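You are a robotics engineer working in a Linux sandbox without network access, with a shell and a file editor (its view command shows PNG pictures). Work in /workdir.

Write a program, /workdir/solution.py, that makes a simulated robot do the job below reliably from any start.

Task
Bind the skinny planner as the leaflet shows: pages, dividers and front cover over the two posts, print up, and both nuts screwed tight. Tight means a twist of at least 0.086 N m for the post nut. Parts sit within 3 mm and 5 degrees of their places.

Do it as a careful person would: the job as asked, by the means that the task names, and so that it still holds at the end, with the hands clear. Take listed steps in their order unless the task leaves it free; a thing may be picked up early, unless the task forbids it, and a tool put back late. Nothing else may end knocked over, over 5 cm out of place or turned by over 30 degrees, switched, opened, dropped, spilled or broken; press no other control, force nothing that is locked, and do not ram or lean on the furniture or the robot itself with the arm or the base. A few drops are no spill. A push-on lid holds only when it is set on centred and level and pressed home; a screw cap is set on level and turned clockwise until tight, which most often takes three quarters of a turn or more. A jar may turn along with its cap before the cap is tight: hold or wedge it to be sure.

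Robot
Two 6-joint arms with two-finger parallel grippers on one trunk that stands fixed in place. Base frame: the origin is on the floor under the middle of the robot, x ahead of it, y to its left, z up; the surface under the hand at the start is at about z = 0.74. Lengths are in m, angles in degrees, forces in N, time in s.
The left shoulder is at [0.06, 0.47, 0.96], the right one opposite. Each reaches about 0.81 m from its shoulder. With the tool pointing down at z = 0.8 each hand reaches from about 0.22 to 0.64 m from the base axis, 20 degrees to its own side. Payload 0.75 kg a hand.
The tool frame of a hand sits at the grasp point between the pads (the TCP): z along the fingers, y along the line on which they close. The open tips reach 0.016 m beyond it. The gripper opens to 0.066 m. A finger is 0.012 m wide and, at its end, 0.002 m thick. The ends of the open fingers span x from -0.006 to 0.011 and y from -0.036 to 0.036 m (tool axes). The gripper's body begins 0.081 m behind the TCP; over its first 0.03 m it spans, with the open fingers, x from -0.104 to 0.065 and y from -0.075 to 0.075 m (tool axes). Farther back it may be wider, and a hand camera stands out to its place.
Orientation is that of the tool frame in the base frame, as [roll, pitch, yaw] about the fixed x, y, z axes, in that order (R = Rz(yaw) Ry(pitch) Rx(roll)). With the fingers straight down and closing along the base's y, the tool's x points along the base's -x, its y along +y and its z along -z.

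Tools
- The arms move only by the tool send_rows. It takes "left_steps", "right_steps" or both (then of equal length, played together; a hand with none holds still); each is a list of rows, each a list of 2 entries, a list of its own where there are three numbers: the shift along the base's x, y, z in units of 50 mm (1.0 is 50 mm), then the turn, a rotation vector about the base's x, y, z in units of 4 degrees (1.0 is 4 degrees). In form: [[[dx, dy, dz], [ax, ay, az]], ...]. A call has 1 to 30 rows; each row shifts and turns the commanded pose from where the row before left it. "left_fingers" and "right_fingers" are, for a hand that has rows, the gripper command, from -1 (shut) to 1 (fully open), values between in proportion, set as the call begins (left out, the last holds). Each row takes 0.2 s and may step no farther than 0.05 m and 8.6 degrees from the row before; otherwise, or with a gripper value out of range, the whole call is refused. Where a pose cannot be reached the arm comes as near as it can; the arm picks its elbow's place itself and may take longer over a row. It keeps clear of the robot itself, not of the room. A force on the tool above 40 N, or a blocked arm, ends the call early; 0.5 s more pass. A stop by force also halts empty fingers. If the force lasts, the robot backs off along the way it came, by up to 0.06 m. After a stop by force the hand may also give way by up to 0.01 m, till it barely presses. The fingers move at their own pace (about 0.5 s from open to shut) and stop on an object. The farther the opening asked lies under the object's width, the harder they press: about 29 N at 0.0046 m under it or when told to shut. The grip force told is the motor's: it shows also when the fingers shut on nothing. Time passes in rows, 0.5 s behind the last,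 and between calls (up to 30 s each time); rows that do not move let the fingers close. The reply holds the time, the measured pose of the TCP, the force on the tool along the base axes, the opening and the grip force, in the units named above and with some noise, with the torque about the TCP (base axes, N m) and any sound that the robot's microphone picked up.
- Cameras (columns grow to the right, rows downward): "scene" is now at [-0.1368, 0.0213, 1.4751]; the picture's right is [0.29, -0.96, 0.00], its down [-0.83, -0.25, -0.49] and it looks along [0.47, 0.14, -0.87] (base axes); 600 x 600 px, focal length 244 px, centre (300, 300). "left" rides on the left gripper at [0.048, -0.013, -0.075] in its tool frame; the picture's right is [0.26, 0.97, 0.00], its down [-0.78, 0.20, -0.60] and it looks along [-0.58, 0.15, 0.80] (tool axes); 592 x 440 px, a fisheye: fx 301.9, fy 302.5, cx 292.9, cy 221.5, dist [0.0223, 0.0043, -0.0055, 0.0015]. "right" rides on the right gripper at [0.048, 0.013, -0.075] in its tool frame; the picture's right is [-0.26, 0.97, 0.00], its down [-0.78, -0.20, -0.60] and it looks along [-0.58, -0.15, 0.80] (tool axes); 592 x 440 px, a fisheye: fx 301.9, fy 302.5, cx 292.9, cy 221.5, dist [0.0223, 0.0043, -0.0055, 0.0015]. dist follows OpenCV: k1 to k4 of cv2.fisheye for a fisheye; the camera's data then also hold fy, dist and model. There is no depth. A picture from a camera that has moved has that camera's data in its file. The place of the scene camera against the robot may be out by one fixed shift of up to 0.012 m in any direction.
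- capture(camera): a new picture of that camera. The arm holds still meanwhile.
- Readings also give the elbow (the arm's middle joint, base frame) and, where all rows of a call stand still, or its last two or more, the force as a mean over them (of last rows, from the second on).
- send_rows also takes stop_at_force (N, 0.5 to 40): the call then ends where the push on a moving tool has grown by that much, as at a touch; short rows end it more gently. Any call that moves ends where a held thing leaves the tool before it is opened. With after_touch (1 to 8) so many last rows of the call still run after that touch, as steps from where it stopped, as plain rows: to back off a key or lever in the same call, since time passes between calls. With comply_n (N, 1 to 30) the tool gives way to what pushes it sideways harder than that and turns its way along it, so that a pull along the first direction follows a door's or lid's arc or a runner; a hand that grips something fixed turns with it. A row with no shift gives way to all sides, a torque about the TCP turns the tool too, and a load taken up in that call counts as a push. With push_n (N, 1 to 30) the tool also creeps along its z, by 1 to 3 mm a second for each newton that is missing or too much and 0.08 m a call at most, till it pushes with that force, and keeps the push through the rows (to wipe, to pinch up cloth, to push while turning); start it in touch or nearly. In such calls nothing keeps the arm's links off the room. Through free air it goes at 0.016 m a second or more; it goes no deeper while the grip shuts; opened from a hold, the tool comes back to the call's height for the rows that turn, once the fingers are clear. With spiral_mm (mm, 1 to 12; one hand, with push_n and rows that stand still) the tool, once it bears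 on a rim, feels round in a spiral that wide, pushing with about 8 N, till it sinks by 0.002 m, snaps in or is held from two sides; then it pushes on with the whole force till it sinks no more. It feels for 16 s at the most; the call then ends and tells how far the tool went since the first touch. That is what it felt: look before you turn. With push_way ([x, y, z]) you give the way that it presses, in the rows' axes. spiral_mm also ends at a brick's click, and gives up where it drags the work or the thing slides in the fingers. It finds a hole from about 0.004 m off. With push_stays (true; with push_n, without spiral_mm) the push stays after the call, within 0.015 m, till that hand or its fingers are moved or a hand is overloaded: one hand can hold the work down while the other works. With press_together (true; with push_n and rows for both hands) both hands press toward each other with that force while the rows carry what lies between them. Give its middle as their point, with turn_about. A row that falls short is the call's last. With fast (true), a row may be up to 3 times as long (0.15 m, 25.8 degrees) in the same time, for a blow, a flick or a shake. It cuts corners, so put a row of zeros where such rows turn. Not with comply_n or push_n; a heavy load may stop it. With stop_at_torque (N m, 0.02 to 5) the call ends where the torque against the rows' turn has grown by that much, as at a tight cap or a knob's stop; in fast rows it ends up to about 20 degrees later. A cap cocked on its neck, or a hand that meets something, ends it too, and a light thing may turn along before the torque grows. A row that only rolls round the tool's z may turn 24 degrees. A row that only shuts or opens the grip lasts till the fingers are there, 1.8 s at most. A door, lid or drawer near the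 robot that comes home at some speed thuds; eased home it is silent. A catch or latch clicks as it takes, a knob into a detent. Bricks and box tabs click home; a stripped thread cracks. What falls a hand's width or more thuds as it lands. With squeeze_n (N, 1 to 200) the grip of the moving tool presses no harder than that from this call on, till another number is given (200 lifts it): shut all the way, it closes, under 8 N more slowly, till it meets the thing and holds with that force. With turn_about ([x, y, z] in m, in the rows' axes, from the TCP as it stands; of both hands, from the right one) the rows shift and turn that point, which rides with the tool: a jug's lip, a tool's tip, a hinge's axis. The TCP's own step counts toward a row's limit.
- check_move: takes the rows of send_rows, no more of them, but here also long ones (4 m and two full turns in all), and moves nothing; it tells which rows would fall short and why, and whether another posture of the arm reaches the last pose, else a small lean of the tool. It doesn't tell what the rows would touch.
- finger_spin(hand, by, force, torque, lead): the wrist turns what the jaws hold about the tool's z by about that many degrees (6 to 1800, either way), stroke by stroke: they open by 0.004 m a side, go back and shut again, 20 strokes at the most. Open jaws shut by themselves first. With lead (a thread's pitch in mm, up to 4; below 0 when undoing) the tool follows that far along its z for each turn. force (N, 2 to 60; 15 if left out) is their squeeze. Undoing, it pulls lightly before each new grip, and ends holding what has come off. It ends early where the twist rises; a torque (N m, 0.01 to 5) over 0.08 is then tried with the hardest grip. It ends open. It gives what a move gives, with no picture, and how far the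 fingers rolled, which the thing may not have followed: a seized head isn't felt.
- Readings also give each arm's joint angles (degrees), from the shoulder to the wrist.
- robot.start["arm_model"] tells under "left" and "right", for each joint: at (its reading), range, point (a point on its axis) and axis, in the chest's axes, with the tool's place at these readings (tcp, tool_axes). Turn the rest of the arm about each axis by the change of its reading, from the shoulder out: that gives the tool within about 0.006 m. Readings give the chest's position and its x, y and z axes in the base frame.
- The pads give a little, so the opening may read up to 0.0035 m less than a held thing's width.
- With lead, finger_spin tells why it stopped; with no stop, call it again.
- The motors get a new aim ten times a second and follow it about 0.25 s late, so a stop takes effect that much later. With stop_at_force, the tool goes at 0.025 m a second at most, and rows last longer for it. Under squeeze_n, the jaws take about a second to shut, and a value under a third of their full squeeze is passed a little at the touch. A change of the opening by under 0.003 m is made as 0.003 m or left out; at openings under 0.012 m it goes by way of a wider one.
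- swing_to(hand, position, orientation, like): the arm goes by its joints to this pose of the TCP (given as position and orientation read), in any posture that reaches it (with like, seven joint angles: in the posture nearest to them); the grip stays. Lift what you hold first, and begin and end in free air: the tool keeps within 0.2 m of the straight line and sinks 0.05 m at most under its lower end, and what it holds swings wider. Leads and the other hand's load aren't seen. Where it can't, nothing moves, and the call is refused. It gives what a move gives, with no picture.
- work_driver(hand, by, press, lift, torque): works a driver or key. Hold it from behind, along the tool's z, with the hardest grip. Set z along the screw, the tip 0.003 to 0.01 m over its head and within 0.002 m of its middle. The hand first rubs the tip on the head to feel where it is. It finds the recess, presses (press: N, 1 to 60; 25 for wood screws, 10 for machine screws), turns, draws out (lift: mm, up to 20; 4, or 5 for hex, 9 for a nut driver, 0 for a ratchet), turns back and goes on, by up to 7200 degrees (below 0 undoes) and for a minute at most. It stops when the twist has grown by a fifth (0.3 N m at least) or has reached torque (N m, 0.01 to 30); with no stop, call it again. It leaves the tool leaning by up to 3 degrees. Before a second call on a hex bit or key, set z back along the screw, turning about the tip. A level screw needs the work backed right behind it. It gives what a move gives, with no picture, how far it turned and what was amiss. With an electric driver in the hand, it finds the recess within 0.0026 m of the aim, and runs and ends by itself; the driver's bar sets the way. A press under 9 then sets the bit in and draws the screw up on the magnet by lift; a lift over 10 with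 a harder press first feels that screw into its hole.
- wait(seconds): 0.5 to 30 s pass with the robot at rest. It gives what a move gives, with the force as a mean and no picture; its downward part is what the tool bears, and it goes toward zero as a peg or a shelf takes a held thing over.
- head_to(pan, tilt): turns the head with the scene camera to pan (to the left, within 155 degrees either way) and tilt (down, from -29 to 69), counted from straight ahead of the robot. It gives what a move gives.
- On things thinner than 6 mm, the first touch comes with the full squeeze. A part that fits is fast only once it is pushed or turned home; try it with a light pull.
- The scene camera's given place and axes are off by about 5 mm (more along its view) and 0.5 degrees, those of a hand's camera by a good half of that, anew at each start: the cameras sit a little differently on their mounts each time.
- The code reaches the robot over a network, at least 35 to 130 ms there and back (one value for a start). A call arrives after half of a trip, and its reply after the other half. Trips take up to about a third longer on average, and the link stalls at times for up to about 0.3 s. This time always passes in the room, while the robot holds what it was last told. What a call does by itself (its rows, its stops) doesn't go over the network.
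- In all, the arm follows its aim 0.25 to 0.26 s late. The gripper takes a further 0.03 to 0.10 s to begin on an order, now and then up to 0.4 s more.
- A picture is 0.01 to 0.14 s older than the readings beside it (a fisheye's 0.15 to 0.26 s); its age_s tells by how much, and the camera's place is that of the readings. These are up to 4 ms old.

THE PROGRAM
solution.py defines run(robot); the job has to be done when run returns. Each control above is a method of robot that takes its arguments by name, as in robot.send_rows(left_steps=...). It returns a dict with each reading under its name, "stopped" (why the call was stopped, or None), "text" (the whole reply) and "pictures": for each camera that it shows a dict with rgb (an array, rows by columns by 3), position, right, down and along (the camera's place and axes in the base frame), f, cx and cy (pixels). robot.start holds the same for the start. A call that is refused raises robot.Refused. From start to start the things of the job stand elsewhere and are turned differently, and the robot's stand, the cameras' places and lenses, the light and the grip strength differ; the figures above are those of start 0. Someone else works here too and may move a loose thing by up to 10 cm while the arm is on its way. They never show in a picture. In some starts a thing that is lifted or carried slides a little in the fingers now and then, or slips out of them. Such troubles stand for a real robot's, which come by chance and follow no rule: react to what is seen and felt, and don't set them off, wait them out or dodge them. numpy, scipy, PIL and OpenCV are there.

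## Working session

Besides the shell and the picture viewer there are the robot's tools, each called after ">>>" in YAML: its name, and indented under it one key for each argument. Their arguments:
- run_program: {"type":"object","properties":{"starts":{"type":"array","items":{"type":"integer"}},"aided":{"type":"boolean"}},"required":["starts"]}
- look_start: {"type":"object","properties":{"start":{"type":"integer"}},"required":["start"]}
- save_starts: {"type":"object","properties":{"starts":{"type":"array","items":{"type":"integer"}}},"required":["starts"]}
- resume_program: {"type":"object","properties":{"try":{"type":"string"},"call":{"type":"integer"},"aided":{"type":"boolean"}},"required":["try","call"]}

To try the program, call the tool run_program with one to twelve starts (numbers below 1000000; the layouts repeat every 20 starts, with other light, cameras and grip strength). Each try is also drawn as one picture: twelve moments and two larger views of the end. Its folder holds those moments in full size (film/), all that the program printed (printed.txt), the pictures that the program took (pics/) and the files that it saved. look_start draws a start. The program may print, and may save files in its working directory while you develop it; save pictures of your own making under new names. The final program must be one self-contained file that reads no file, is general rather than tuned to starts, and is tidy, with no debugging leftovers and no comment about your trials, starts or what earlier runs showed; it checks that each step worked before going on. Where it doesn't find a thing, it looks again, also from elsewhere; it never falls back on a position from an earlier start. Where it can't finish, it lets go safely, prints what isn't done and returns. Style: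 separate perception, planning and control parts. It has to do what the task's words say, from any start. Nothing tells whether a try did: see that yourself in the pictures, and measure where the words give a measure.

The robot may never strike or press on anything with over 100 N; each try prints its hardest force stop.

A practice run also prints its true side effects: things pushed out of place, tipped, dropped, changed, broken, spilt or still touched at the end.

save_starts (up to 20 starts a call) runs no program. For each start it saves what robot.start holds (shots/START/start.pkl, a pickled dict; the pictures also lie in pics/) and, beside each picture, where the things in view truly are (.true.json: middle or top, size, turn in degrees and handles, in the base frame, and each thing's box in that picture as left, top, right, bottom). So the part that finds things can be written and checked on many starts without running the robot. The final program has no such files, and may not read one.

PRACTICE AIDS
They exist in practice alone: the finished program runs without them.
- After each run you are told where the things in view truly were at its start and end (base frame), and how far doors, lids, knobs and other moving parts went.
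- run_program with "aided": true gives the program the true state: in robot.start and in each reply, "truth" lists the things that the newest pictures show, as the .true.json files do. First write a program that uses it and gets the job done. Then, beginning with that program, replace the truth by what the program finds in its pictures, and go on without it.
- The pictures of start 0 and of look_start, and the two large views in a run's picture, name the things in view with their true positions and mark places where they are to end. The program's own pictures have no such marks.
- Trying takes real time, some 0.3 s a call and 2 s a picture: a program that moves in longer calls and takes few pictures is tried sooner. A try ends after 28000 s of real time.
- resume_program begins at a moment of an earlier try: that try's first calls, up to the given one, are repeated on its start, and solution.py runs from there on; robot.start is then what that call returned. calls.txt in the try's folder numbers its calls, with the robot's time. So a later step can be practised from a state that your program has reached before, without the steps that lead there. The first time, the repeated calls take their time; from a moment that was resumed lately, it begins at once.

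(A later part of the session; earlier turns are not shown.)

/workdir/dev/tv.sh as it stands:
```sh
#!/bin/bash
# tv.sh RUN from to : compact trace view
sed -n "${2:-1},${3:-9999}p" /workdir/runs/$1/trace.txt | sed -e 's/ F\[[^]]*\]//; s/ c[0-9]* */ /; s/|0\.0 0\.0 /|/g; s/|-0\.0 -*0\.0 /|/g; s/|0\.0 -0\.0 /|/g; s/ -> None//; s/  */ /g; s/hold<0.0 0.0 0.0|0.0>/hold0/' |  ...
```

>>> run_program:
  starts: [501,502,505,507,509,515]
  aided: true

```text
start 501: the program ran to its end; ended at 719 s after 411 calls; force stops 0; side effects: pl front is still touched; picture: runs/024_start501/film.png
truly, at the start (base frame, m): back cover middle [0.438, 0.241, 0.757], turned 125.0 degrees; note page block middle [0.387, 0.572, 0.76], turned -97.0 degrees; teal tab divider middle [0.385, -0.123, 0.759], turned -87.0 degrees; week page block middle [0.377, 0.486, 0.76], turned -97.0 degrees; orange tab divider middle [0.376, 0.049, 0.759], turned -87.0 degrees; month page block middle [0.398, 0.657, 0.76], turned -97.0 degrees; striped front cover middle [0.375, -0.037, 0.759], turned -87.0 degrees; post nut middle [0.285, 0.523, 0.751], turned -22.0 degrees; post nut middle [0.287, -0.032, 0.751], turned 138.0 degrees; cover tray middle [0.36, -0.038, 0.749], turned -87.0 degrees; planner leaflet middle [0.686, 0.274, 0.873], turned -82.0 degrees; page tray middle [0.372, 0.573, 0.749], turned -97.0 degrees
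truly, at the end (base frame, m): back cover middle [0.448, 0.225, 0.757], turned 124.0 degrees; note page block middle [0.448, 0.226, 0.745], turned 124.0 degrees; teal tab divider middle [0.443, 0.222, 0.749], turned 124.0 degrees; week page block middle [0.447, 0.224, 0.753], turned 123.0 degrees; orange tab divider middle [0.443, 0.222, 0.757], turned 123.0 degrees; month page block middle [0.398, 0.657, 0.76], turned -97.0 degrees; striped front cover middle [0.359, -0.029, 0.764], turned -91.0 degrees; post nut middle [0.295, -0.026, 0.751], turned 135.0 degrees; cover tray middle [0.374, -0.031, 0.749], turned -88.0 degrees; folded teal t-shirt middle [0.58, -0.354, 0.771], turned -89.0 degrees; folded teal t-shirt middle [0.59, -0.35, 0.75], turned -91.0 degrees
Setback: dev drop.
Setback: dev drop.
Setback: the fingers didn't close on the week pages.
Setback: dev drop.
Setback: the fingers didn't get down round the nut.
Setback: the fingers didn't get down round the nut.
Setback: the fingers didn't get down round the nut.
Setback: the fingers didn't get down round the nut.
Setback: the fingers didn't get down round the nut.
Setback: the fingers didn't get down round the nut.
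Setback: the fingers didn't get down round the nut.
Setback: the fingers didn't get down round the nut.
Setback: the fingers didn't get down round the nut.
ABORTED by dev cap

start 502: the program ran to its end; ended at 969 s after 533 calls; force stops 0; side effects: none; picture: runs/024_start502/film.png
truly, at the start (base frame, m): back cover middle [0.419, 0.195, 0.757], turned -165.0 degrees; note page block middle [0.326, 0.487, 0.76], turned -88.0 degrees; teal tab divider middle [0.361, -0.145, 0.759], turned -93.0 degrees; week page block middle [0.329, 0.401, 0.76], turned -88.0 degrees; orange tab divider middle [0.371, 0.026, 0.759], turned -93.0 degrees; month page block middle [0.323, 0.573, 0.76], turned -88.0 degrees; striped front cover middle [0.36, -0.059, 0.759], turned -93.0 degrees; post nut middle [0.241, 0.453, 0.751], turned 52.0 degrees; post nut middle [0.255, -0.053, 0.751], turned 87.0 degrees; cover tray middle [0.345, -0.058, 0.749], turned -93.0 degrees; planner leaflet middle [0.634, 0.226, 0.873], turned -85.0 degrees; folded teal t-shirt middle [0.53, -0.405, 0.771], turned -89.0 degrees; page tray middle [0.311, 0.486, 0.749], turned -88.0 degrees; folded teal t-shirt middle [0.54, -0.401, 0.75], turned -91.0 degrees
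truly, at the end (base frame, m): back cover middle [0.416, 0.194, 0.757], turned -166.0 degrees; note page block middle [0.417, 0.193, 0.745], turned -166.0 degrees; teal tab divider middle [0.459, 0.199, 0.759], turned -166.0 degrees; week page block middle [0.329, 0.401, 0.76], turned -88.0 degrees; orange tab divider middle [0.371, 0.027, 0.759], turned -93.0 degrees; month page block middle [0.323, 0.573, 0.76], turned -88.0 degrees; striped front cover middle [0.36, -0.058, 0.759], turned -94.0 degrees; post nut middle [0.241, 0.453, 0.751], turned 52.0 degrees; post nut middle [0.255, -0.051, 0.751], turned 86.0 degrees; folded teal t-shirt middle [0.53, -0.405, 0.771], turned -89.0 degrees; folded teal t-shirt middle [0.54, -0.401, 0.75], turned -91.0 degrees; page tray middle [0.311, 0.486, 0.749], turned -88.0 degrees; cover tray middle [0.345, -0.056, 0.749], turned -94.0 degrees
Setback: dev drop.
Setback: the teal divider can't be found or reached.
Setback: the teal divider can't be found or reached.
Setback: the teal divider can't be found or reached.
Setback: the teal divider can't be found or reached.
Setback: the teal divider can't be found or reached.
Setback: the teal divider can't be found or reached.
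Setback: the teal divider can't be found or reached.
Setback: the teal divider can't be found or reached.
Setback: the teal divider can't be found or reached.
Not done: the teal divider not bound, the week pages not bound, the orange divider not bound, the month pages not bound, the front cover not bound, nut 1 not tight, nut 2 not tight.

start 505: the program ran to its end; ended at 1623 s after 625 calls; force stops 0; side effects: none; picture: runs/024_start505/film.png
truly, at the start (base frame, m): back cover middle [0.462, 0.265, 0.757], turned 32.0 degrees; note page block middle [0.44, 0.489, 0.76], turned -90.0 degrees; teal tab divider middle [0.426, -0.152, 0.759], turned -95.0 degrees; week page block middle [0.44, 0.403, 0.76], turned -90.0 degrees; orange tab divider middle [0.441, 0.02, 0.759], turned -95.0 degrees; month page block middle [0.44, 0.575, 0.76], turned -90.0 degrees; striped front cover middle [0.428, -0.065, 0.759], turned -95.0 degrees; post nut middle [0.335, 0.489, 0.751], turned 90.0 degrees; post nut middle [0.324, -0.057, 0.751], turned 85.0 degrees; cover tray middle [0.413, -0.064, 0.749], turned -95.0 degrees
truly, at the end (base frame, m): back cover middle [0.524, 0.301, 0.757], turned 50.0 degrees; note page block middle [0.502, 0.283, 0.765], turned 50.0 degrees; teal tab divider middle [0.426, -0.152, 0.759], turned -95.0 degrees; week page block middle [0.44, 0.403, 0.76], turned -90.0 degrees; orange tab divider middle [0.441, 0.02, 0.759], turned -95.0 degrees; month page block middle [0.44, 0.575, 0.76], turned -90.0 degrees; striped front cover middle [0.428, -0.065, 0.759], turned -95.0 degrees; post nut middle [0.335, 0.489, 0.751], turned 90.0 degrees; post nut middle [0.324, -0.057, 0.751], turned 85.0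 degrees; page tray middle [0.425, 0.489, 0.749], turned -90.0 degrees; folded teal t-shirt middle [0.63, -0.405, 0.771], turned -89.0 degrees; cover tray middle [0.413, -0.064, 0.749], turned -95.0 degrees; folded teal t-shirt middle [0.64, -0.401, 0.75], turned -91.0 degrees
Setback: dev drop.
Setback: the fingers didn't get down round the note pages.
Setback: the fingers didn't get down round the note pages.
Setback: the fingers didn't get down round the note pages.
Setback: the fingers didn't get down round the note pages.
Setback: the note pages doesn't get nearer to the planner.
Setback: the note pages doesn't get nearer to the planner.
Setback: the note pages can't be found or reached.
Setback: the note pages can't be found or reached.
Setback: the note pages can't be found or reached.
Not done: the note pages not bound, the teal divider not bound, the week pages not bound, the orange divider not bound, the month pages not bound, the front cover not bound, nut 1 not tight, nut 2 not tight.

start 507: the program ran to its end; ended at 728 s after 484 calls; force stops 0; side effects: none; picture: runs/024_start507/film.png
truly, at the start (base frame, m): back cover middle [0.446, 0.244, 0.757], turned -100.0 degrees; note page block middle [0.409, 0.51, 0.76], turned -87.0 degrees; teal tab divider middle [0.385, -0.057, 0.759], turned -95.0 degrees; week page block middle [0.413, 0.424, 0.76], turned -87.0 degrees; orange tab divider middle [0.401, 0.115, 0.759], turned -95.0 degrees; month page block middle [0.406, 0.596, 0.76], turned -87.0 degrees; striped front cover middle [0.388, 0.029, 0.759], turned -95.0 degrees; post nut middle [0.312, 0.419, 0.751], turned 38.0 degrees; post nut middle [0.283, 0.039, 0.751], turned 85.0 degrees; cover tray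 middle [0.373, 0.031, 0.749], turned -95.0 degrees; page tray middle [0.394, 0.509, 0.749], turned -87.0 degrees; planner leaflet middle [0.657, 0.283, 0.873], turned -89.0 degrees; folded teal t-shirt middle [0.58, -0.354, 0.771], turned -89.0 degrees
truly, at the end (base frame, m): back cover middle [0.446, 0.244, 0.757], turned -100.0 degrees; note page block middle [0.449, 0.277, 0.763], turned -100.0 degrees; teal tab divider middle [0.385, -0.057, 0.759], turned -95.0 degrees; week page block middle [0.413, 0.424, 0.76], turned -87.0 degrees; orange tab divider middle [0.401, 0.115, 0.759], turned -95.0 degrees; month page block middle [0.406, 0.596, 0.76], turned -87.0 degrees; striped front cover middle [0.388, 0.029, 0.759], turned -95.0 degrees; post nut middle [0.312, 0.419, 0.751], turned 38.0 degrees; post nut middle [0.283, 0.039, 0.751], turned 85.0 degrees; page tray middle [0.394, 0.509, 0.749], turned -87.0 degrees; folded teal t-shirt middle [0.58, -0.354, 0.771], turned -89.0 degrees; folded teal t-shirt middle [0.59, -0.35, 0.75], turned -91.0 degrees
Setback: dev drop.
Setback: the note pages can't be found or reached.
Setback: the note pages can't be found or reached.
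Setback: the note pages can't be found or reached.
Setback: the note pages can't be found or reached.
Setback: the note pages can't be found or reached.
Setback: the note pages can't be found or reached.
Setback: the note pages can't be found or reached.
Setback: the note pages can't be found or reached.
Setback: the note pages can't be found or reached.
Not done: the note pages not bound, the teal divider not bound, the week pages not bound, the orange divider not bound, the month pages not bound, the front cover not bound, nut 1 not tight, nut 2 not tight.

start 509: the program ran to its end; ended at 1903 s after 1327 calls; force stops 0; side effects: none; picture: runs/024_start509/film.png
truly, at the start (base frame, m): back cover middle [0.38, 0.185, 0.757], turned -117.0 degrees; note page block middle [0.391, 0.454, 0.76], turned -90.0 degrees; teal tab divider middle [0.41, -0.107, 0.759], turned -90.0 degrees; week page block middle [0.391, 0.368, 0.76], turned -90.0 degrees; orange tab divider middle [0.411, 0.065, 0.759], turned -90.0 degrees; month page block middle [0.391, 0.54, 0.76], turned -90.0 degrees; striped front cover middle [0.405, -0.021, 0.759], turned -90.0 degrees; post nut middle [0.271, 0.42, 0.751], turned -90.0 degrees; post nut middle [0.3, -0.02, 0.751], turned 90.0 degrees; cover tray middle [0.39, -0.021, 0.749], turned -90.0 degrees; planner leaflet middle [0.66, 0.222, 0.873], turned -85.0 degrees; page tray middle [0.376, 0.454, 0.749], turned -90.0 degrees
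truly, at the end (base frame, m): back cover middle [0.391, 0.206, 0.757], turned -86.0 degrees; note page block middle [0.392, 0.206, 0.745], turned -86.0 degrees; teal tab divider middle [0.397, 0.206, 0.749], turned -86.0 degrees; week page block middle [0.392, 0.206, 0.753], turned -86.0 degrees; orange tab divider middle [0.398, 0.207, 0.757], turned -86.0 degrees; month page block middle [0.391, 0.54, 0.76], turned -90.0 degrees; striped front cover middle [0.406, -0.021, 0.759], turned -90.0 degrees; post nut middle [0.339, -0.095, 0.754], turned 28.0 degrees; planner leaflet middle [0.66, 0.222, 0.873], turned -85.0 degrees; page tray middle [0.376, 0.454, 0.749], turned -90.0 degrees; folded teal t-shirt middle [0.58, -0.405, 0.771], turned -89.0 degrees; cover tray middle [0.391, -0.021, 0.749], turned -90.0 degrees; folded teal t-shirt middle [0.59, -0.401, 0.75], turned -91.0 degrees
Setback: dev drop.
Setback: dev drop.
Setback: dev drop.
Setback: the nut can't be found or reached.
Setback: the nut can't be found or reached.
Setback: the nut can't be found or reached.
Setback: the nut can't be found or reached.
Setback: the nut can't be found or reached.
Setback: the nut can't be found or reached.
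ABORTED by dev cap

start 515: the program ran to its end; ended at 740 s after 514 calls; force stops 0; side effects: none; picture: runs/024_start515/film.png
truly, at the start (base frame, m): back cover middle [0.367, 0.223, 0.757], turned -94.0 degrees; note page block middle [0.354, 0.507, 0.76], turned -89.0 degrees; teal tab divider middle [0.364, -0.134, 0.759], turned -91.0 degrees; week page block middle [0.356, 0.421, 0.76], turned -89.0 degrees; orange tab divider middle [0.366, 0.038, 0.759], turned -91.0 degrees; month page block middle [0.352, 0.593, 0.76], turned -89.0 degrees; striped front cover middle [0.36, -0.048, 0.759], turned -91.0 degrees; post nut middle [0.247, 0.426, 0.751], turned 0.0 degrees; post nut middle [0.241, -0.066, 0.751], turned 13.0 degrees; cover tray middle [0.345, -0.048, 0.749], turned -91.0 degrees; planner leaflet middle [0.626, 0.237, 0.873], turned -96.0 degrees; page tray middle [0.339, 0.507, 0.749], turned -89.0 degrees; folded teal t-shirt middle [0.53, -0.405, 0.771], turned -89.0 degrees; folded teal t-shirt middle [0.54, -0.401, 0.75], turned -91.0 degrees
truly, at the end (base frame, m): back cover middle [0.367, 0.222, 0.757], turned -94.0 degrees; note page block middle [0.368, 0.254, 0.764], turned -94.0 degrees; teal tab divider middle [0.364, -0.134, 0.759], turned -91.0 degrees; week page block middle [0.356, 0.421, 0.76], turned -89.0 degrees; orange tab divider middle [0.366, 0.038, 0.759], turned -91.0 degrees; month page block middle [0.352, 0.593, 0.76], turned -89.0 degrees; striped front cover middle [0.36, -0.048, 0.759], turned -91.0 degrees; post nut middle [0.247, 0.426, 0.751], turned 0.0 degrees; post nut middle [0.241, -0.066, 0.751], turned 13.0 degrees; folded teal t-shirt middle [0.53,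 -0.405, 0.771], turned -89.0 degrees; page tray middle [0.339, 0.507, 0.749], turned -89.0 degrees; folded teal t-shirt middle [0.54, -0.401, 0.75], turned -91.0 degrees; cover tray middle [0.345, -0.048, 0.749], turned -91.0 degrees
Setback: dev drop.
Setback: the note pages can't be found or reached.
Setback: the note pages can't be found or reached.
Setback: the note pages can't be found or reached.
Setback: the note pages can't be found or reached.
Setback: the note pages can't be found or reached.
Setback: the note pages can't be found or reached.
Setback: the note pages can't be found or reached.
Setback: the note pages can't be found or reached.
Setback: the note pages can't be found or reached.
Not done: the note pages not bound, the teal divider not bound, the week pages not bound, the orange divider not bound, the month pages not bound, the front cover not bound, nut 1 not tight, nut 2 not tight.
```

```bash
cd /workdir && for r in 502 507 515; do echo == $r; n=$(grep -n "MODE let go" runs/024_start$r/trace.txt | head -1 | cut -d: -f1); dev/tv.sh 024_start$r $((n+3)) $((n+22)) 170 | grep -v "= overview\|PRINT\|spot_tray"; done
```

```text
== 502
 258.9 p46 > bind_sheet teal divider
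 258.9 p46 > overview <444.9 193.8 778.0|-71.7>
 264.0 p47 TRUE tealtab(459,199,759|-76,t39)
 264.0 p47 = spot_sheets teal divider 0.761 [0.2449, 0.6449, -0.006206, 0.3938] 0.55 True -> [] 
 268.2 p48 = spot_sheets teal divider 0.761 [0.12, 0.62, -0.45, 0.85] 0.55 True -> [] (3s cpu)
 268.2 p48 > overview <340.0 250.0 0.0|0.0>
 274.0 p49 = spot_sheets teal divider 0.761 [0.14, 0.54, 0.05, 0.45] 0.55 True -> [] (2s cpu)
 274.0 p49 > overview <340.0 0.0 0.0|0.0>
 279.6 p51 = spot_sheets teal divider 0.761 [0.14, 0.54, -0.2, 0.2] 0.55 True -> [] 
 279.6 p51 > overview <340.0 500.0 0.0|0.0>
 285.1 p53 = spot_sheets teal divider 0.761 [0.14, 0.54, 0.3, 0.7] 0.55 True -> [] 
 285.1 p53 > overview <340.0 -250.0 0.0|0.0>
 290.5 p55 = spot_sheets teal divider 0.761 [0.14, 0.54, -0.45, -0.05] 0.55 True -> [] (3s cpu)
== 507
 140.8 p39 > bind_sheet note pages
 140.8 p39 > overview <454.5 273.4 780.0|-10.3>
 143.8 p40 TRUE notepage(449,277,763|-10,t50)
 143.8 p40 = spot_sheets note pages 0.763 [0.2545, 0.6545, 0.07344, 0.4734] 0.55 True -> [<455.5 276.7 763.0|-10.2>] 
 148.4 p42 = sight_sheet note pages <455.5 276.7 763.0|-10.2> 
 153.4 p43 = spot_sheets note pages 0.763 [0.12, 0.62, -0.45, 0.85] 0.55 True -> [] 
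 153.4 p43 > overview <340.0 250.0 0.0|0.0>
 157.0 p45 = spot_sheets note pages 0.763 [0.14, 0.54, 0.05, 0.45] 0.55 True -> [] 
 157.0 p45 > overview <340.0 0.0 0.0|0.0>
 164.2 p47 = spot_sheets note pages 0.763 [0.14, 0.54, -0.2, 0.2] 0.55 True -> [] 
 164.2 p47 > overview <340.0 500.0 0.0|0.0>
 171.4 p48 = spot_sheets note pages 0.763 [0.14, 0.54, 0.3, 0.7] 0.55 True -> [] 
 171.4 p48 > overview <340.0 -250.0 0.0|0.0>
== 515
 140.9 p40 > bind_sheet note pages
 140.9 p40 > overview <366.5 258.1 780.0|-3.3>
 143.9 p41 TRUE notepage(368,254,764|-4,t52)
 143.9 p42 = spot_sheets note pages 0.763 [0.1665, 0.5665, 0.05806, 0.4581] 0.55 True -> [<367.8 259.6 763.0|-3.0>] 
 148.3 p44 = sight_sheet note pages <367.8 259.6 763.0|-3.0> (4s cpu)
 155.1 p45 = spot_sheets note pages 0.763 [0.12, 0.62, -0.45, 0.85] 0.55 True -> [] 
 155.1 p45 > overview <340.0 250.0 0.0|0.0>
 159.1 p46 = spot_sheets note pages 0.763 [0.14, 0.54, 0.05, 0.45] 0.55 True -> [] 
 159.1 p46 > overview <340.0 0.0 0.0|0.0>
 163.5 p48 = spot_sheets note pages 0.763 [0.14, 0.54, -0.2, 0.2] 0.55 True -> [] 
 163.5 p48 > overview <340.0 500.0 0.0|0.0>
 169.4 p49 = spot_sheets note pages 0.763 [0.14, 0.54, 0.3, 0.7] 0.55 True -> [] 
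 169.4 p49 > overview <340.0 -250.0 0.0|0.0>
```

```bash
cd /workdir && r=505; n=$(grep -n "MODE let go" runs/024_start$r/trace.txt | head -1 | cut -d: -f1); dev/tv.sh 024_start$r $((n+3)) $((n+110)) 210 | grep -v "overview\|PRINT\|spot_\|bind_sheet" | sed 's/note pages//' | head -60
```

```text
 138.9 p37 TRUE notepage(432,247,762|122,t48)
 143.8 p38 = sight_sheet  <441.0 250.7 763.0|122.6> -> fit 0.99 <440.2 250.4 765.2|-47.7 0.2 122.3> (3s cpu)
 143.8 p38 = choose_leg  <440.2 250.4 765.2|-47.7 0.2 122.3> <471.8 269.5 780.0|122.1> [] False -> leg 3.6 left hold<0.0 0.0 0.0|0.0 7.5 180.0> <440.2 250.4 765.2|-47.7 0.2 122.3>-><471.8 269.5 780.0|
 162.8 p39 = sight_sheet  <440.2 250.4 765.2|-47.7 0.2 122.3> -> fit 0.99 <439.9 249.1 764.8|-48.0 0.0 122.4> 
 169.8 p39 ! pick Setback the fingers didn't get down round the 
 169.8 p39 = choose_leg  <439.9 249.1 764.8|-48.0 0.0 122.4> <471.8 269.5 780.0|122.1> [] False (9s cpu)
 185.2 p41 = sight_sheet  <439.9 249.1 764.8|-48.0 0.0 122.4> -> fit 1.00 <440.2 250.6 764.9|-47.8 0.2 122.4> 
 185.2 p41 = choose_leg  <440.2 250.6 764.9|-47.8 0.2 122.4> <471.8 269.5 780.0|122.1> [] True -> leg 3.9 left hold<0.0 0.0 0.0|0.0 7.5 180.0> <440.2 250.6 764.9|-47.8 0.2 122.4>-><471.8 269.5 780.0|1
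 198.4 p42 = sight_sheet  <440.2 250.6 764.9|-47.8 0.2 122.4> -> fit 0.99 <439.9 248.8 764.9|-47.7 0.0 122.3> 
 205.1 p42 ! pick Setback the fingers didn't get down round the 
 205.1 p42 = choose_leg  <439.9 248.8 764.9|-47.7 0.0 122.3> <471.8 269.5 780.0|122.1> [] False -> leg 3.8 left hold<0.0 0.0 0.0|0.0 7.5 180.0> <439.9 248.8 764.9|-47.7 0.0 122.3>-><471.8 269.5 780.0|
 218.8 p44 = sight_sheet  <439.9 248.8 764.9|-47.7 0.0 122.3> -> fit 0.98 <439.7 248.7 764.8|-48.0 -0.2 122.5> 
 225.6 p44 ! pick Setback the fingers didn't get down round the 
 225.6 p44 = choose_leg  <439.7 248.7 764.8|-48.0 -0.2 122.5> <471.8 269.5 780.0|122.1> [] False -> leg 0.0 left hold<-2.7 13.1 -1.0|-44.6 19.9 -160.7> <439.7 248.7 764.8|-48.0 -0.2 122.5>-><400.7 226
 230.8 p45 = sight_sheet  <439.7 248.7 764.8|-48.0 -0.2 122.5> -> fit 0.98 <440.3 250.6 765.3|-47.8 0.2 122.3> 
 248.1 p45 = drag  leg 0.0 left hold<-2.7 13.1 -1.0|-44.6 19.9 -160.7> <440.3 250.6 765.3|-47.8 0.2 122.3>-><400.7 226.2 764.8|-48.0 -0.2 122.5> DRAG toolT<399.9 219.5 822.3|0.4 -0.1 -30.3> w66.0 
 248.1 p45 = choose_leg  <400.7 226.2 745.0|122.5> <471.8 269.5 780.0|122.1> [] False -> leg 2.8 left hold<0.0 0.0 0.0|180.0> <400.7 226.2 745.0|122.5>-><471.8 269.5 780.0|122.1> last (12s cpu)
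 261.8 p46 TRUE backcove(467,268,757|122,t0) notepage(438,251,763|122,t48)
 261.8 p47 = sight_sheet  <400.7 226.2 745.0|122.5> (3s cpu)
 272.9 p50 = sight_sheet  <448.2 254.6 763.0|122.2> -> fit 1.00 <446.2 254.4 765.1|-48.3 0.2 122.6> (2s cpu)
 272.9 p50 = choose_leg  <446.2 254.4 765.1|-48.3 0.2 122.6> <471.8 269.5 780.0|122.1> [] False (9s cpu)
 286.0 p51 = sight_sheet  <446.2 254.4 765.1|-48.3 0.2 122.6> -> fit 1.00 <446.3 254.6 765.1|-48.5 0.2 122.6> 
 286.0 p51 = choose_leg  <446.3 254.6 765.1|-48.5 0.2 122.6> <471.8 269.5 780.0|122.1> [] True -> leg 0.0 left hold<-2.7 13.1 -1.0|-45.0 20.3 -161.2> <446.3 254.6 765.1|-48.5 0.2 122.6>-><407.3 232.1 
 298.0 p53 = sight_sheet  <446.3 254.6 765.1|-48.5 0.2 122.6> -> fit 0.98 <446.2 254.2 765.4|-48.3 0.2 122.5> 
 315.1 p53 = drag  leg 0.0 left hold<-2.7 13.1 -1.0|-45.0 20.3 -161.2> <446.2 254.2 765.4|-48.3 0.2 122.5>-><407.3 232.1 765.1|-48.5 0.2 122.6> DRAG toolT<405.0 229.1 821.9|0.3 -0.7 -29.9> w66.0 
 315.1 p53 = choose_leg  <407.3 232.1 745.0|122.6> <471.8 269.5 780.0|122.1> [] False -> leg 2.8 left hold<0.0 0.0 0.0|180.0> <407.3 232.1 745.0|122.6>-><471.8 269.5 780.0|122.1> last (12s cpu)
 329.1 p54 TRUE backcove(472,271,757|122,t0) notepage(443,254,763|122,t49)
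 329.1 p55 = sight_sheet  <407.3 232.1 745.0|122.6> (4s cpu)
 342.2 p57 = sight_sheet  <453.3 257.5 763.0|123.2> -> fit 1.00 <451.3 257.5 765.5|-49.3 0.2 122.8> (3s cpu)
 342.2 p57 = choose_leg  <451.3 257.5 765.5|-49.3 0.2 122.8> <471.8 269.5 780.0|122.1> [] False (13s cpu)
 359.4 p58 = sight_sheet  <451.3 257.5 765.5|-49.3 0.2 122.8> -> fit 0.99 <451.1 257.5 765.1|-49.2 0.2 122.8> 
 359.4 p58 = choose_leg  <451.1 257.5 765.1|-49.2 0.2 122.8> <471.8 269.5 780.0|122.1> [] True -> leg 0.0 left hold<-2.7 13.1 -1.0|-45.8 20.4 -161.6> <451.1 257.5 765.1|-49.2 0.2 122.8>-><412.2 235.0 
 375.2 p59 = sight_sheet  <451.1 257.5 765.1|-49.2 0.2 122.8> -> fit 0.99 <451.3 257.3 765.7|-49.0 0.1 122.8> 
 392.7 p59 = drag  leg 0.0 left hold<-2.7 13.1 -1.0|-45.8 20.4 -161.6> <451.3 257.3 765.7|-49.0 0.1 122.8>-><412.2 235.0 765.1|-49.2 0.2 122.8> DRAG toolT<408.7 228.1 822.0|0.0 -0.2 -29.9> w66.0 
 392.7 p59 = choose_leg  <412.2 235.0 745.0|122.8> <471.8 269.5 780.0|122.1> [] False -> leg 2.8 left hold<0.0 0.0 0.0|180.0> <412.2 235.0 745.0|122.8>-><471.8 269.5 780.0|122.1> last (15s cpu)
 410.4 p60 TRUE backcove(475,273,757|123,t0) notepage(445,256,763|123,t48)
 410.4 p60 = sight_sheet  <412.2 235.0 745.0|122.8> -> fit 0.99 <453.9 258.7 765.4|-48.4 0.3 122.9> (4s cpu)
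 410.4 p60 = choose_leg  <453.9 258.7 765.4|-48.4 0.3 122.9> <471.8 269.5 780.0|122.1> [] True -> leg 3.6 left hold<0.0 0.0 0.0|0.0 7.5 180.0> <453.9 258.7 765.4|-48.4 0.3 122.9>-><471.8 269.5 780.0|1
 429.3 p62 = sight_sheet  <453.9 258.7 765.4|-48.4 0.3 122.9> -> fit 0.99 <453.6 257.5 764.9|-49.0 -0.2 123.1> 
 436.3 p62 ! pick Setback the fingers didn't get down round the 
 436.3 p62 = choose_leg  <453.6 257.5 764.9|-49.0 -0.2 123.1> <471.8 269.5 780.0|122.1> [] False (12s cpu)
 454.6 p64 = sight_sheet  <453.6 257.5 764.9|-49.0 -0.2 123.1> -> fit 0.99 <453.9 259.6 764.9|-48.5 0.3 122.9> 
 454.6 p64 = choose_leg  <453.9 259.6 764.9|-48.5 0.3 122.9> <471.8 269.5 780.0|122.1> [] True -> leg 0.0 left hold<-2.7 13.1 -1.0|-45.1 20.1 -161.5> <453.9 259.6 764.9|-48.5 0.3 122.9>-><415.0 237.1 
 469.0 p65 = sight_sheet  <453.9 259.6 764.9|-48.5 0.3 122.9> -> fit 0.99 <454.0 259.1 765.4|-48.6 0.2 122.9> 
 486.3 p65 = drag  leg 0.0 left hold<-2.7 13.1 -1.0|-45.1 20.1 -161.5> <454.0 259.1 765.4|-48.6 0.2 122.9>-><415.0 237.1 764.9|-48.5 0.3 122.9> DRAG toolT<414.0 230.5 823.1|0.1 -0.6 -29.1> w65.6 
 486.3 p65 = choose_leg  <415.0 237.1 745.0|122.9> <471.8 269.5 780.0|122.1> [] False -> leg 4.3 left hold<0.0 0.0 0.0|180.0> <415.0 237.1 745.0|122.9>-><471.8 269.5 780.0|122.1> last (23s cpu)
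 511.0 p66 TRUE backcove(479,276,757|123,t0) notepage(450,259,763|123,t49)
 511.0 p66 = sight_sheet  <415.0 237.1 745.0|122.9> (4s cpu)
 523.3 p69 = sight_sheet  <460.8 262.1 763.0|124.1> -> fit 0.87 <458.2 261.7 763.7|-51.7 -0.3 123.5> (3s cpu)
 523.3 p69 = choose_leg  <458.2 261.7 763.7|-51.7 -0.3 123.5> <471.8 269.5 780.0|122.1> [] False (8s cpu)
 535.4 p70 = sight_sheet  <458.2 261.7 763.7|-51.7 -0.3 123.5> -> fit 0.82 <458.1 261.0 764.9|-52.7 -1.1 123.8> 
 535.4 p70 = choose_leg  <458.1 261.0 764.9|-52.7 -1.1 123.8> <471.8 269.5 780.0|122.1> [] True -> leg 0.0 left hold<-2.7 13.2 -1.0|-49.9 20.0 -162.6> <458.1 261.0 764.9|-52.7 -1.1 123.8>-><419.2 238.
 542.5 p71 = sight_sheet  <458.1 261.0 764.9|-52.7 -1.1 123.8> -> fit 0.96 <458.6 262.0 765.4|-48.8 0.1 123.5> 
 560.0 p71 = drag  leg 0.0 left hold<-2.7 13.2 -1.0|-49.9 20.0 -162.6> <458.6 262.0 765.4|-48.8 0.1 123.5>-><419.2 238.5 764.9|-52.7 -1.1 123.8> DRAG toolT<418.7 232.5 821.2|0.5 -0.5 -30.0> w65.6 
 560.0 p71 = choose_leg  <419.2 238.5 745.0|123.8> <471.8 269.5 780.0|122.1> [] False -> leg 4.3 left hold<0.0 0.0 0.0|180.0> <419.2 238.5 745.0|123.8>-><471.8 269.5 780.0|122.1> last (22s cpu)
 584.2 p72 TRUE backcove(484,280,757|123,t0) notepage(455,262,763|123,t49)
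 584.2 p72 = sight_sheet  <419.2 238.5 745.0|123.8> (4s cpu)
 596.5 p75 = sight_sheet  <465.7 265.6 763.0|124.0> -> fit 0.88 <463.3 265.1 764.0|-52.2 -0.1 123.8> (3s cpu)
 596.5 p75 = choose_leg  <463.3 265.1 764.0|-52.2 -0.1 123.8> <471.8 269.5 780.0|122.1> [] False (5s cpu)
 605.5 p77 = sight_sheet  <463.3 265.1 764.0|-52.2 -0.1 123.8> -> fit 0.87 <463.1 265.0 763.6|-52.2 -0.3 123.8> 
```

```bash
cd /workdir && for r in 501 509; do echo == $r; dev/tv.sh 024_start$r 1 9999 230 | sed -n '/MODE let go/,/> fit_nut/p' | grep "MODE\|TRUE\|= drag\|! pick\|= pick\|note_if" | sed 's/ divider//; s/ pages//; s/ toolT.*//; s/->.*//' | cut -c1-150; done
```

```text
== 501
 235.0 p46 MODE let go beside posts 32 5
 241.5 p47 TRUE tealtab(464,197,746|214,t9)
 273.0 p50 = pick teal leg 4.0 left hold<0.0 0.0 0.0|180.0> <459.4 189.2 747.2|-9.2 -0.1 -146.5>
 274.7 p51 TRUE tealtab(505,180,800|215,t1)
 286.6 p52 TRUE tealtab(432,237,772|214,t0)
 293.4 p53 TRUE tealtab(432,237,749|214,t0)
 293.4 p54 = note_if_bound teal <428.6 230.6 750.8|-146.3> 
 306.8 p55 = pick week leg 0.2 left hold0 <372.5 479.4 763.0|-7.6>
 312.6 p56 TRUE weekpage(444,241,799|214,t2)
 315.8 p57 MODE let go beside posts 6 0
 326.3 p58 TRUE weekpage(437,236,769|214,t34)
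 365.0 p60 ! pick Setback the fingers didn't close on the week
 387.3 p61 TRUE backcove(448,224,757|214,t0) notepage(448,225,745|214,t0) tealtab(443,222,749|214,t0) weekpage(448,223,753|214,t0)
 403.8 p62 = note_if_bound week <438.9 214.0 755.9|0.2 -0.4 -147.0> 
 418.9 p65 = pick orange leg 0.3 left hold0 <359.5 40.1 761.0|1.2>
 425.6 p66 TRUE orantab(459,199,811|193,t1)
 429.4 p67 MODE let go beside posts 30 -20
 441.5 p68 TRUE orantab(462,170,750|214,t18)
 485.9 p72 = pick orange leg 4.1 left hold0 <457.5 163.4 751.2|-17.5 0.5 -147.2>
 488.9 p73 TRUE orantab(370,277,806|214,t1)
 498.2 p75 TRUE orantab(443,221,772|214,t1)
 504.7 p77 TRUE orantab(443,222,757|213,t0)
 504.7 p78 = note_if_bound orange <439.5 215.8 760.0|-148.0> 
 504.7 p78 MODE lay leg 3.6 left hold<1.3 0.0 -0.7|0.0 30.0 0.0> <282.5 518.4 756.0|0.0>
 526.7 p80 = pick nut leg 3.6 left hold<1.3 0.0 -0.7|0.0 30.0 0.0> <280.9 517.0 756.0|0.0>
 532.1 p81 TRUE postnut(282,518,827|-41,t65)
 546.8 p83 TRUE postnut(289,522,754|268,t90)
 579.5 p92 ! pick Setback the fingers didn't get down round the nut
 586.7 p93 TRUE strifron(361,-37,759|1,t0)
 597.5 p94 ! pick Setback the fingers didn't get down round the nut
 603.4 p95 TRUE strifron(355,-36,759|0,t0)
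 614.1 p96 ! pick Setback the fingers didn't get down round the nut
 621.0 p97 TRUE strifron(355,-33,757|3,t10) covetray(365,-36,749|3,t0)
 631.8 p98 ! pick Setback the fingers didn't get down round the nut
 639.4 p99 TRUE postnut(290,-30,751|226,t0)
 650.2 p100 ! pick Setback the fingers didn't get down round the nut
 657.6 p101 TRUE strifron(360,-31,757|1,t10) postnut(292,-28,751|226,t0) covetray(369,-34,749|2,t0)
 668.1 p101 ! pick Setback the fingers didn't get down round the nut
 675.6 p102 TRUE strifron(363,-28,758|1,t10) postnut(296,-26,751|225,t0) covetray(373,-31,749|2,t0)
 686.3 p103 ! pick Setback the fingers didn't get down round the nut
 702.9 p104 ! pick Setback the fingers didn't get down round the nut
 719.1 p105 ! pick Setback the fingers didn't get down round the nut
== 509
 221.1 p55 MODE let go beside posts 32 5
 227.7 p56 TRUE tealtab(404,228,746|-27,t9)
 257.8 p61 = pick teal leg 3.4 left hold0 <396.3 236.3 748.2|-9.6 0.1 -26.8>
 260.1 p62 TRUE tealtab(363,95,794|-29,t1)
 285.1 p64 TRUE tealtab(383,185,771|-27,t1)
 292.4 p66 TRUE backcove(377,187,757|-27,t0) tealtab(381,185,749|-28,t0)
 292.4 p67 = note_if_bound teal <374.1 192.4 752.1|-0.8 -0.0 -27.3> 
 305.0 p68 = pick week leg 0.0 left hold0 <387.0 373.7 763.2|0.4>
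 307.5 p69 TRUE weekpage(378,194,803|-28,t1)
 310.7 p69 MODE let go beside posts 6 0
 317.4 p70 TRUE weekpage(377,188,753|-27,t0)
 323.8 p74 = note_if_bound week <375.3 192.5 757.3|-0.5 0.1 -26.4> 
 337.0 p76 = pick orange leg 0.1 left hold0 <405.0 70.1 761.3|1.3>
 340.1 p77 TRUE orantab(397,211,813|-48,t1)
 343.9 p78 MODE let go beside posts 30 -20
 350.8 p79 TRUE orantab(414,233,741|-28,t0)
 419.1 p85 = drag orange leg 0.0 left hold<3.0 0.1 0.0|0.2 -0.2 -2.6> <406.2 240.5 743.4|-0.4 0.2 -27.5>
 433.9 p86 TRUE orantab(444,246,741|-28,t0)
 459.7 p88 = pick orange leg 3.8 left hold0 <436.1 254.6 743.2|-0.2 0.2 -27.8>
 462.1 p89 TRUE orantab(361,98,797|-28,t0)
 476.5 p91 TRUE notepage(376,188,745|-27,t0) orantab(381,187,771|-27,t1)
 483.2 p93 TRUE notepage(379,186,745|-28,t0) orantab(384,184,757|-27,t0)
 483.2 p94 = note_if_bound orange <376.8 191.5 760.3|-26.9> 
 488.8 p94 MODE lay leg 3.7 left hold<1.3 0.0 -0.7|0.0 30.0 0.0> <306.6 -20.3 756.0|60.0>
 513.7 p96 = pick nut leg 3.7 left hold<1.3 0.0 -0.7|0.0 30.0 0.0> <299.7 -15.1 756.0|60.0>
 518.8 p97 TRUE postnut(304,-23,824|111,t64)
 537.4 p99 TRUE postnut(309,-25,754|149,t90)
 601.4 p112 = pick nut leg 0.2 left hold<1.5 0.0 0.0|0.0> <266.8 423.4 756.0|0.0>
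 606.2 p113 TRUE postnut(360,233,801|97,t2)
 660.8 p115 TRUE backcove(390,214,757|15,t0) notepage(390,213,745|15,t0) tealtab(394,214,749|15,t0) weekpage(390,213,753|15,t0) orantab(396,214,757|15
 665.4 p116 TRUE backcove(390,214,757|15,t0) postnut(350,222,776|172,t0)
 672.4 p117 TRUE backcove(390,214,757|15,t0) postnut(350,222,776|172,t0)
 672.4 p118 TRUE backcove(390,214,757|15,t0) postnut(350,222,776|172,t0)
 676.3 p119 TRUE backcove(390,214,757|15,t0) postnut(350,222,776|172,t0)
 676.3 p120 TRUE backcove(390,214,757|15,t0) postnut(350,222,776|172,t0)
 702.6 p121 TRUE backcove(394,211,757|12,t0) notepage(395,211,745|12,t0) tealtab(399,212,749|11,t0) weekpage(394,211,753|12,t0) orantab(400,212,757|12
 709.5 p122 TRUE backcove(394,211,757|12,t0) postnut(355,222,775|199,t0)
 713.3 p123 TRUE backcove(394,211,757|12,t0) postnut(355,222,775|199,t0)
 740.3 p124 TRUE backcove(392,211,757|7,t0) notepage(392,210,745|7,t0) tealtab(397,211,749|6,t0) weekpage(392,210,753|7,t0) orantab(398,211,757|6,t0) 
 740.3 p125 TRUE backcove(392,211,757|7,t0) postnut(354,225,774|229,t0)
 747.1 p126 TRUE backcove(392,211,757|7,t0) postnut(354,225,774|229,t0)
 753.6 p127 TRUE backcove(392,211,757|7,t0) postnut(354,225,774|229,t0)
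 753.6 p128 TRUE backcove(392,211,757|7,t0) postnut(354,225,774|229,t0)
 782.0 p129 TRUE backcove(391,206,757|4,t0) notepage(392,206,745|4,t0) tealtab(397,206,749|4,t0) weekpage(392,206,753|4,t0) orantab(398,207,757|4,t0) 
 844.9 p136 = pick nut leg 9.0 left hold<0.8 0.0 -1.3|0.0 60.0 0.0> <305.4 -19.7 753.3|-0.2 -90.0 -30.8>
 848.8 p137 TRUE postnut(313,58,826|152,t30)
 863.1 p138 MODE lay leg 3.1 right hold<1.3 0.0 0.7|0.0 -30.0 0.0> <305.0 60.0 759.0|60.0>
 867.8 p139 TRUE postnut(314,52,751|151,t0)
 875.7 p140 MODE lay leg 3.5 left hold<1.3 0.0 -0.7|0.0 30.0 0.0> <320.5 49.7 756.0|0.0>
 897.6 p141 = pick nut leg 3.5 left hold<1.3 0.0 -0.7|0.0 30.0 0.0> <315.0 57.0 756.0|0.0>
 902.1 p142 TRUE postnut(333,-96,826|105,t65)
 920.2 p144 TRUE postnut(339,-95,754|118,t90)
```

```bash
cd /workdir && dev/tv.sh 024_start501 1 9999 200 | sed -n '/> fit_nut/,$p' | grep -v "PRINT\|! fit_nut\|= overview" | head -24; echo; dev/tv.sh 024_start509 1 9999 170 | sed -n '/> fit_nut/,$p' | grep "MODE\|TRUE\|pick\|sight_nuts\|spot_nuts\|> fit_nut\|turn_nut\|lower_and" | head -56
```

```text
(no output)
```

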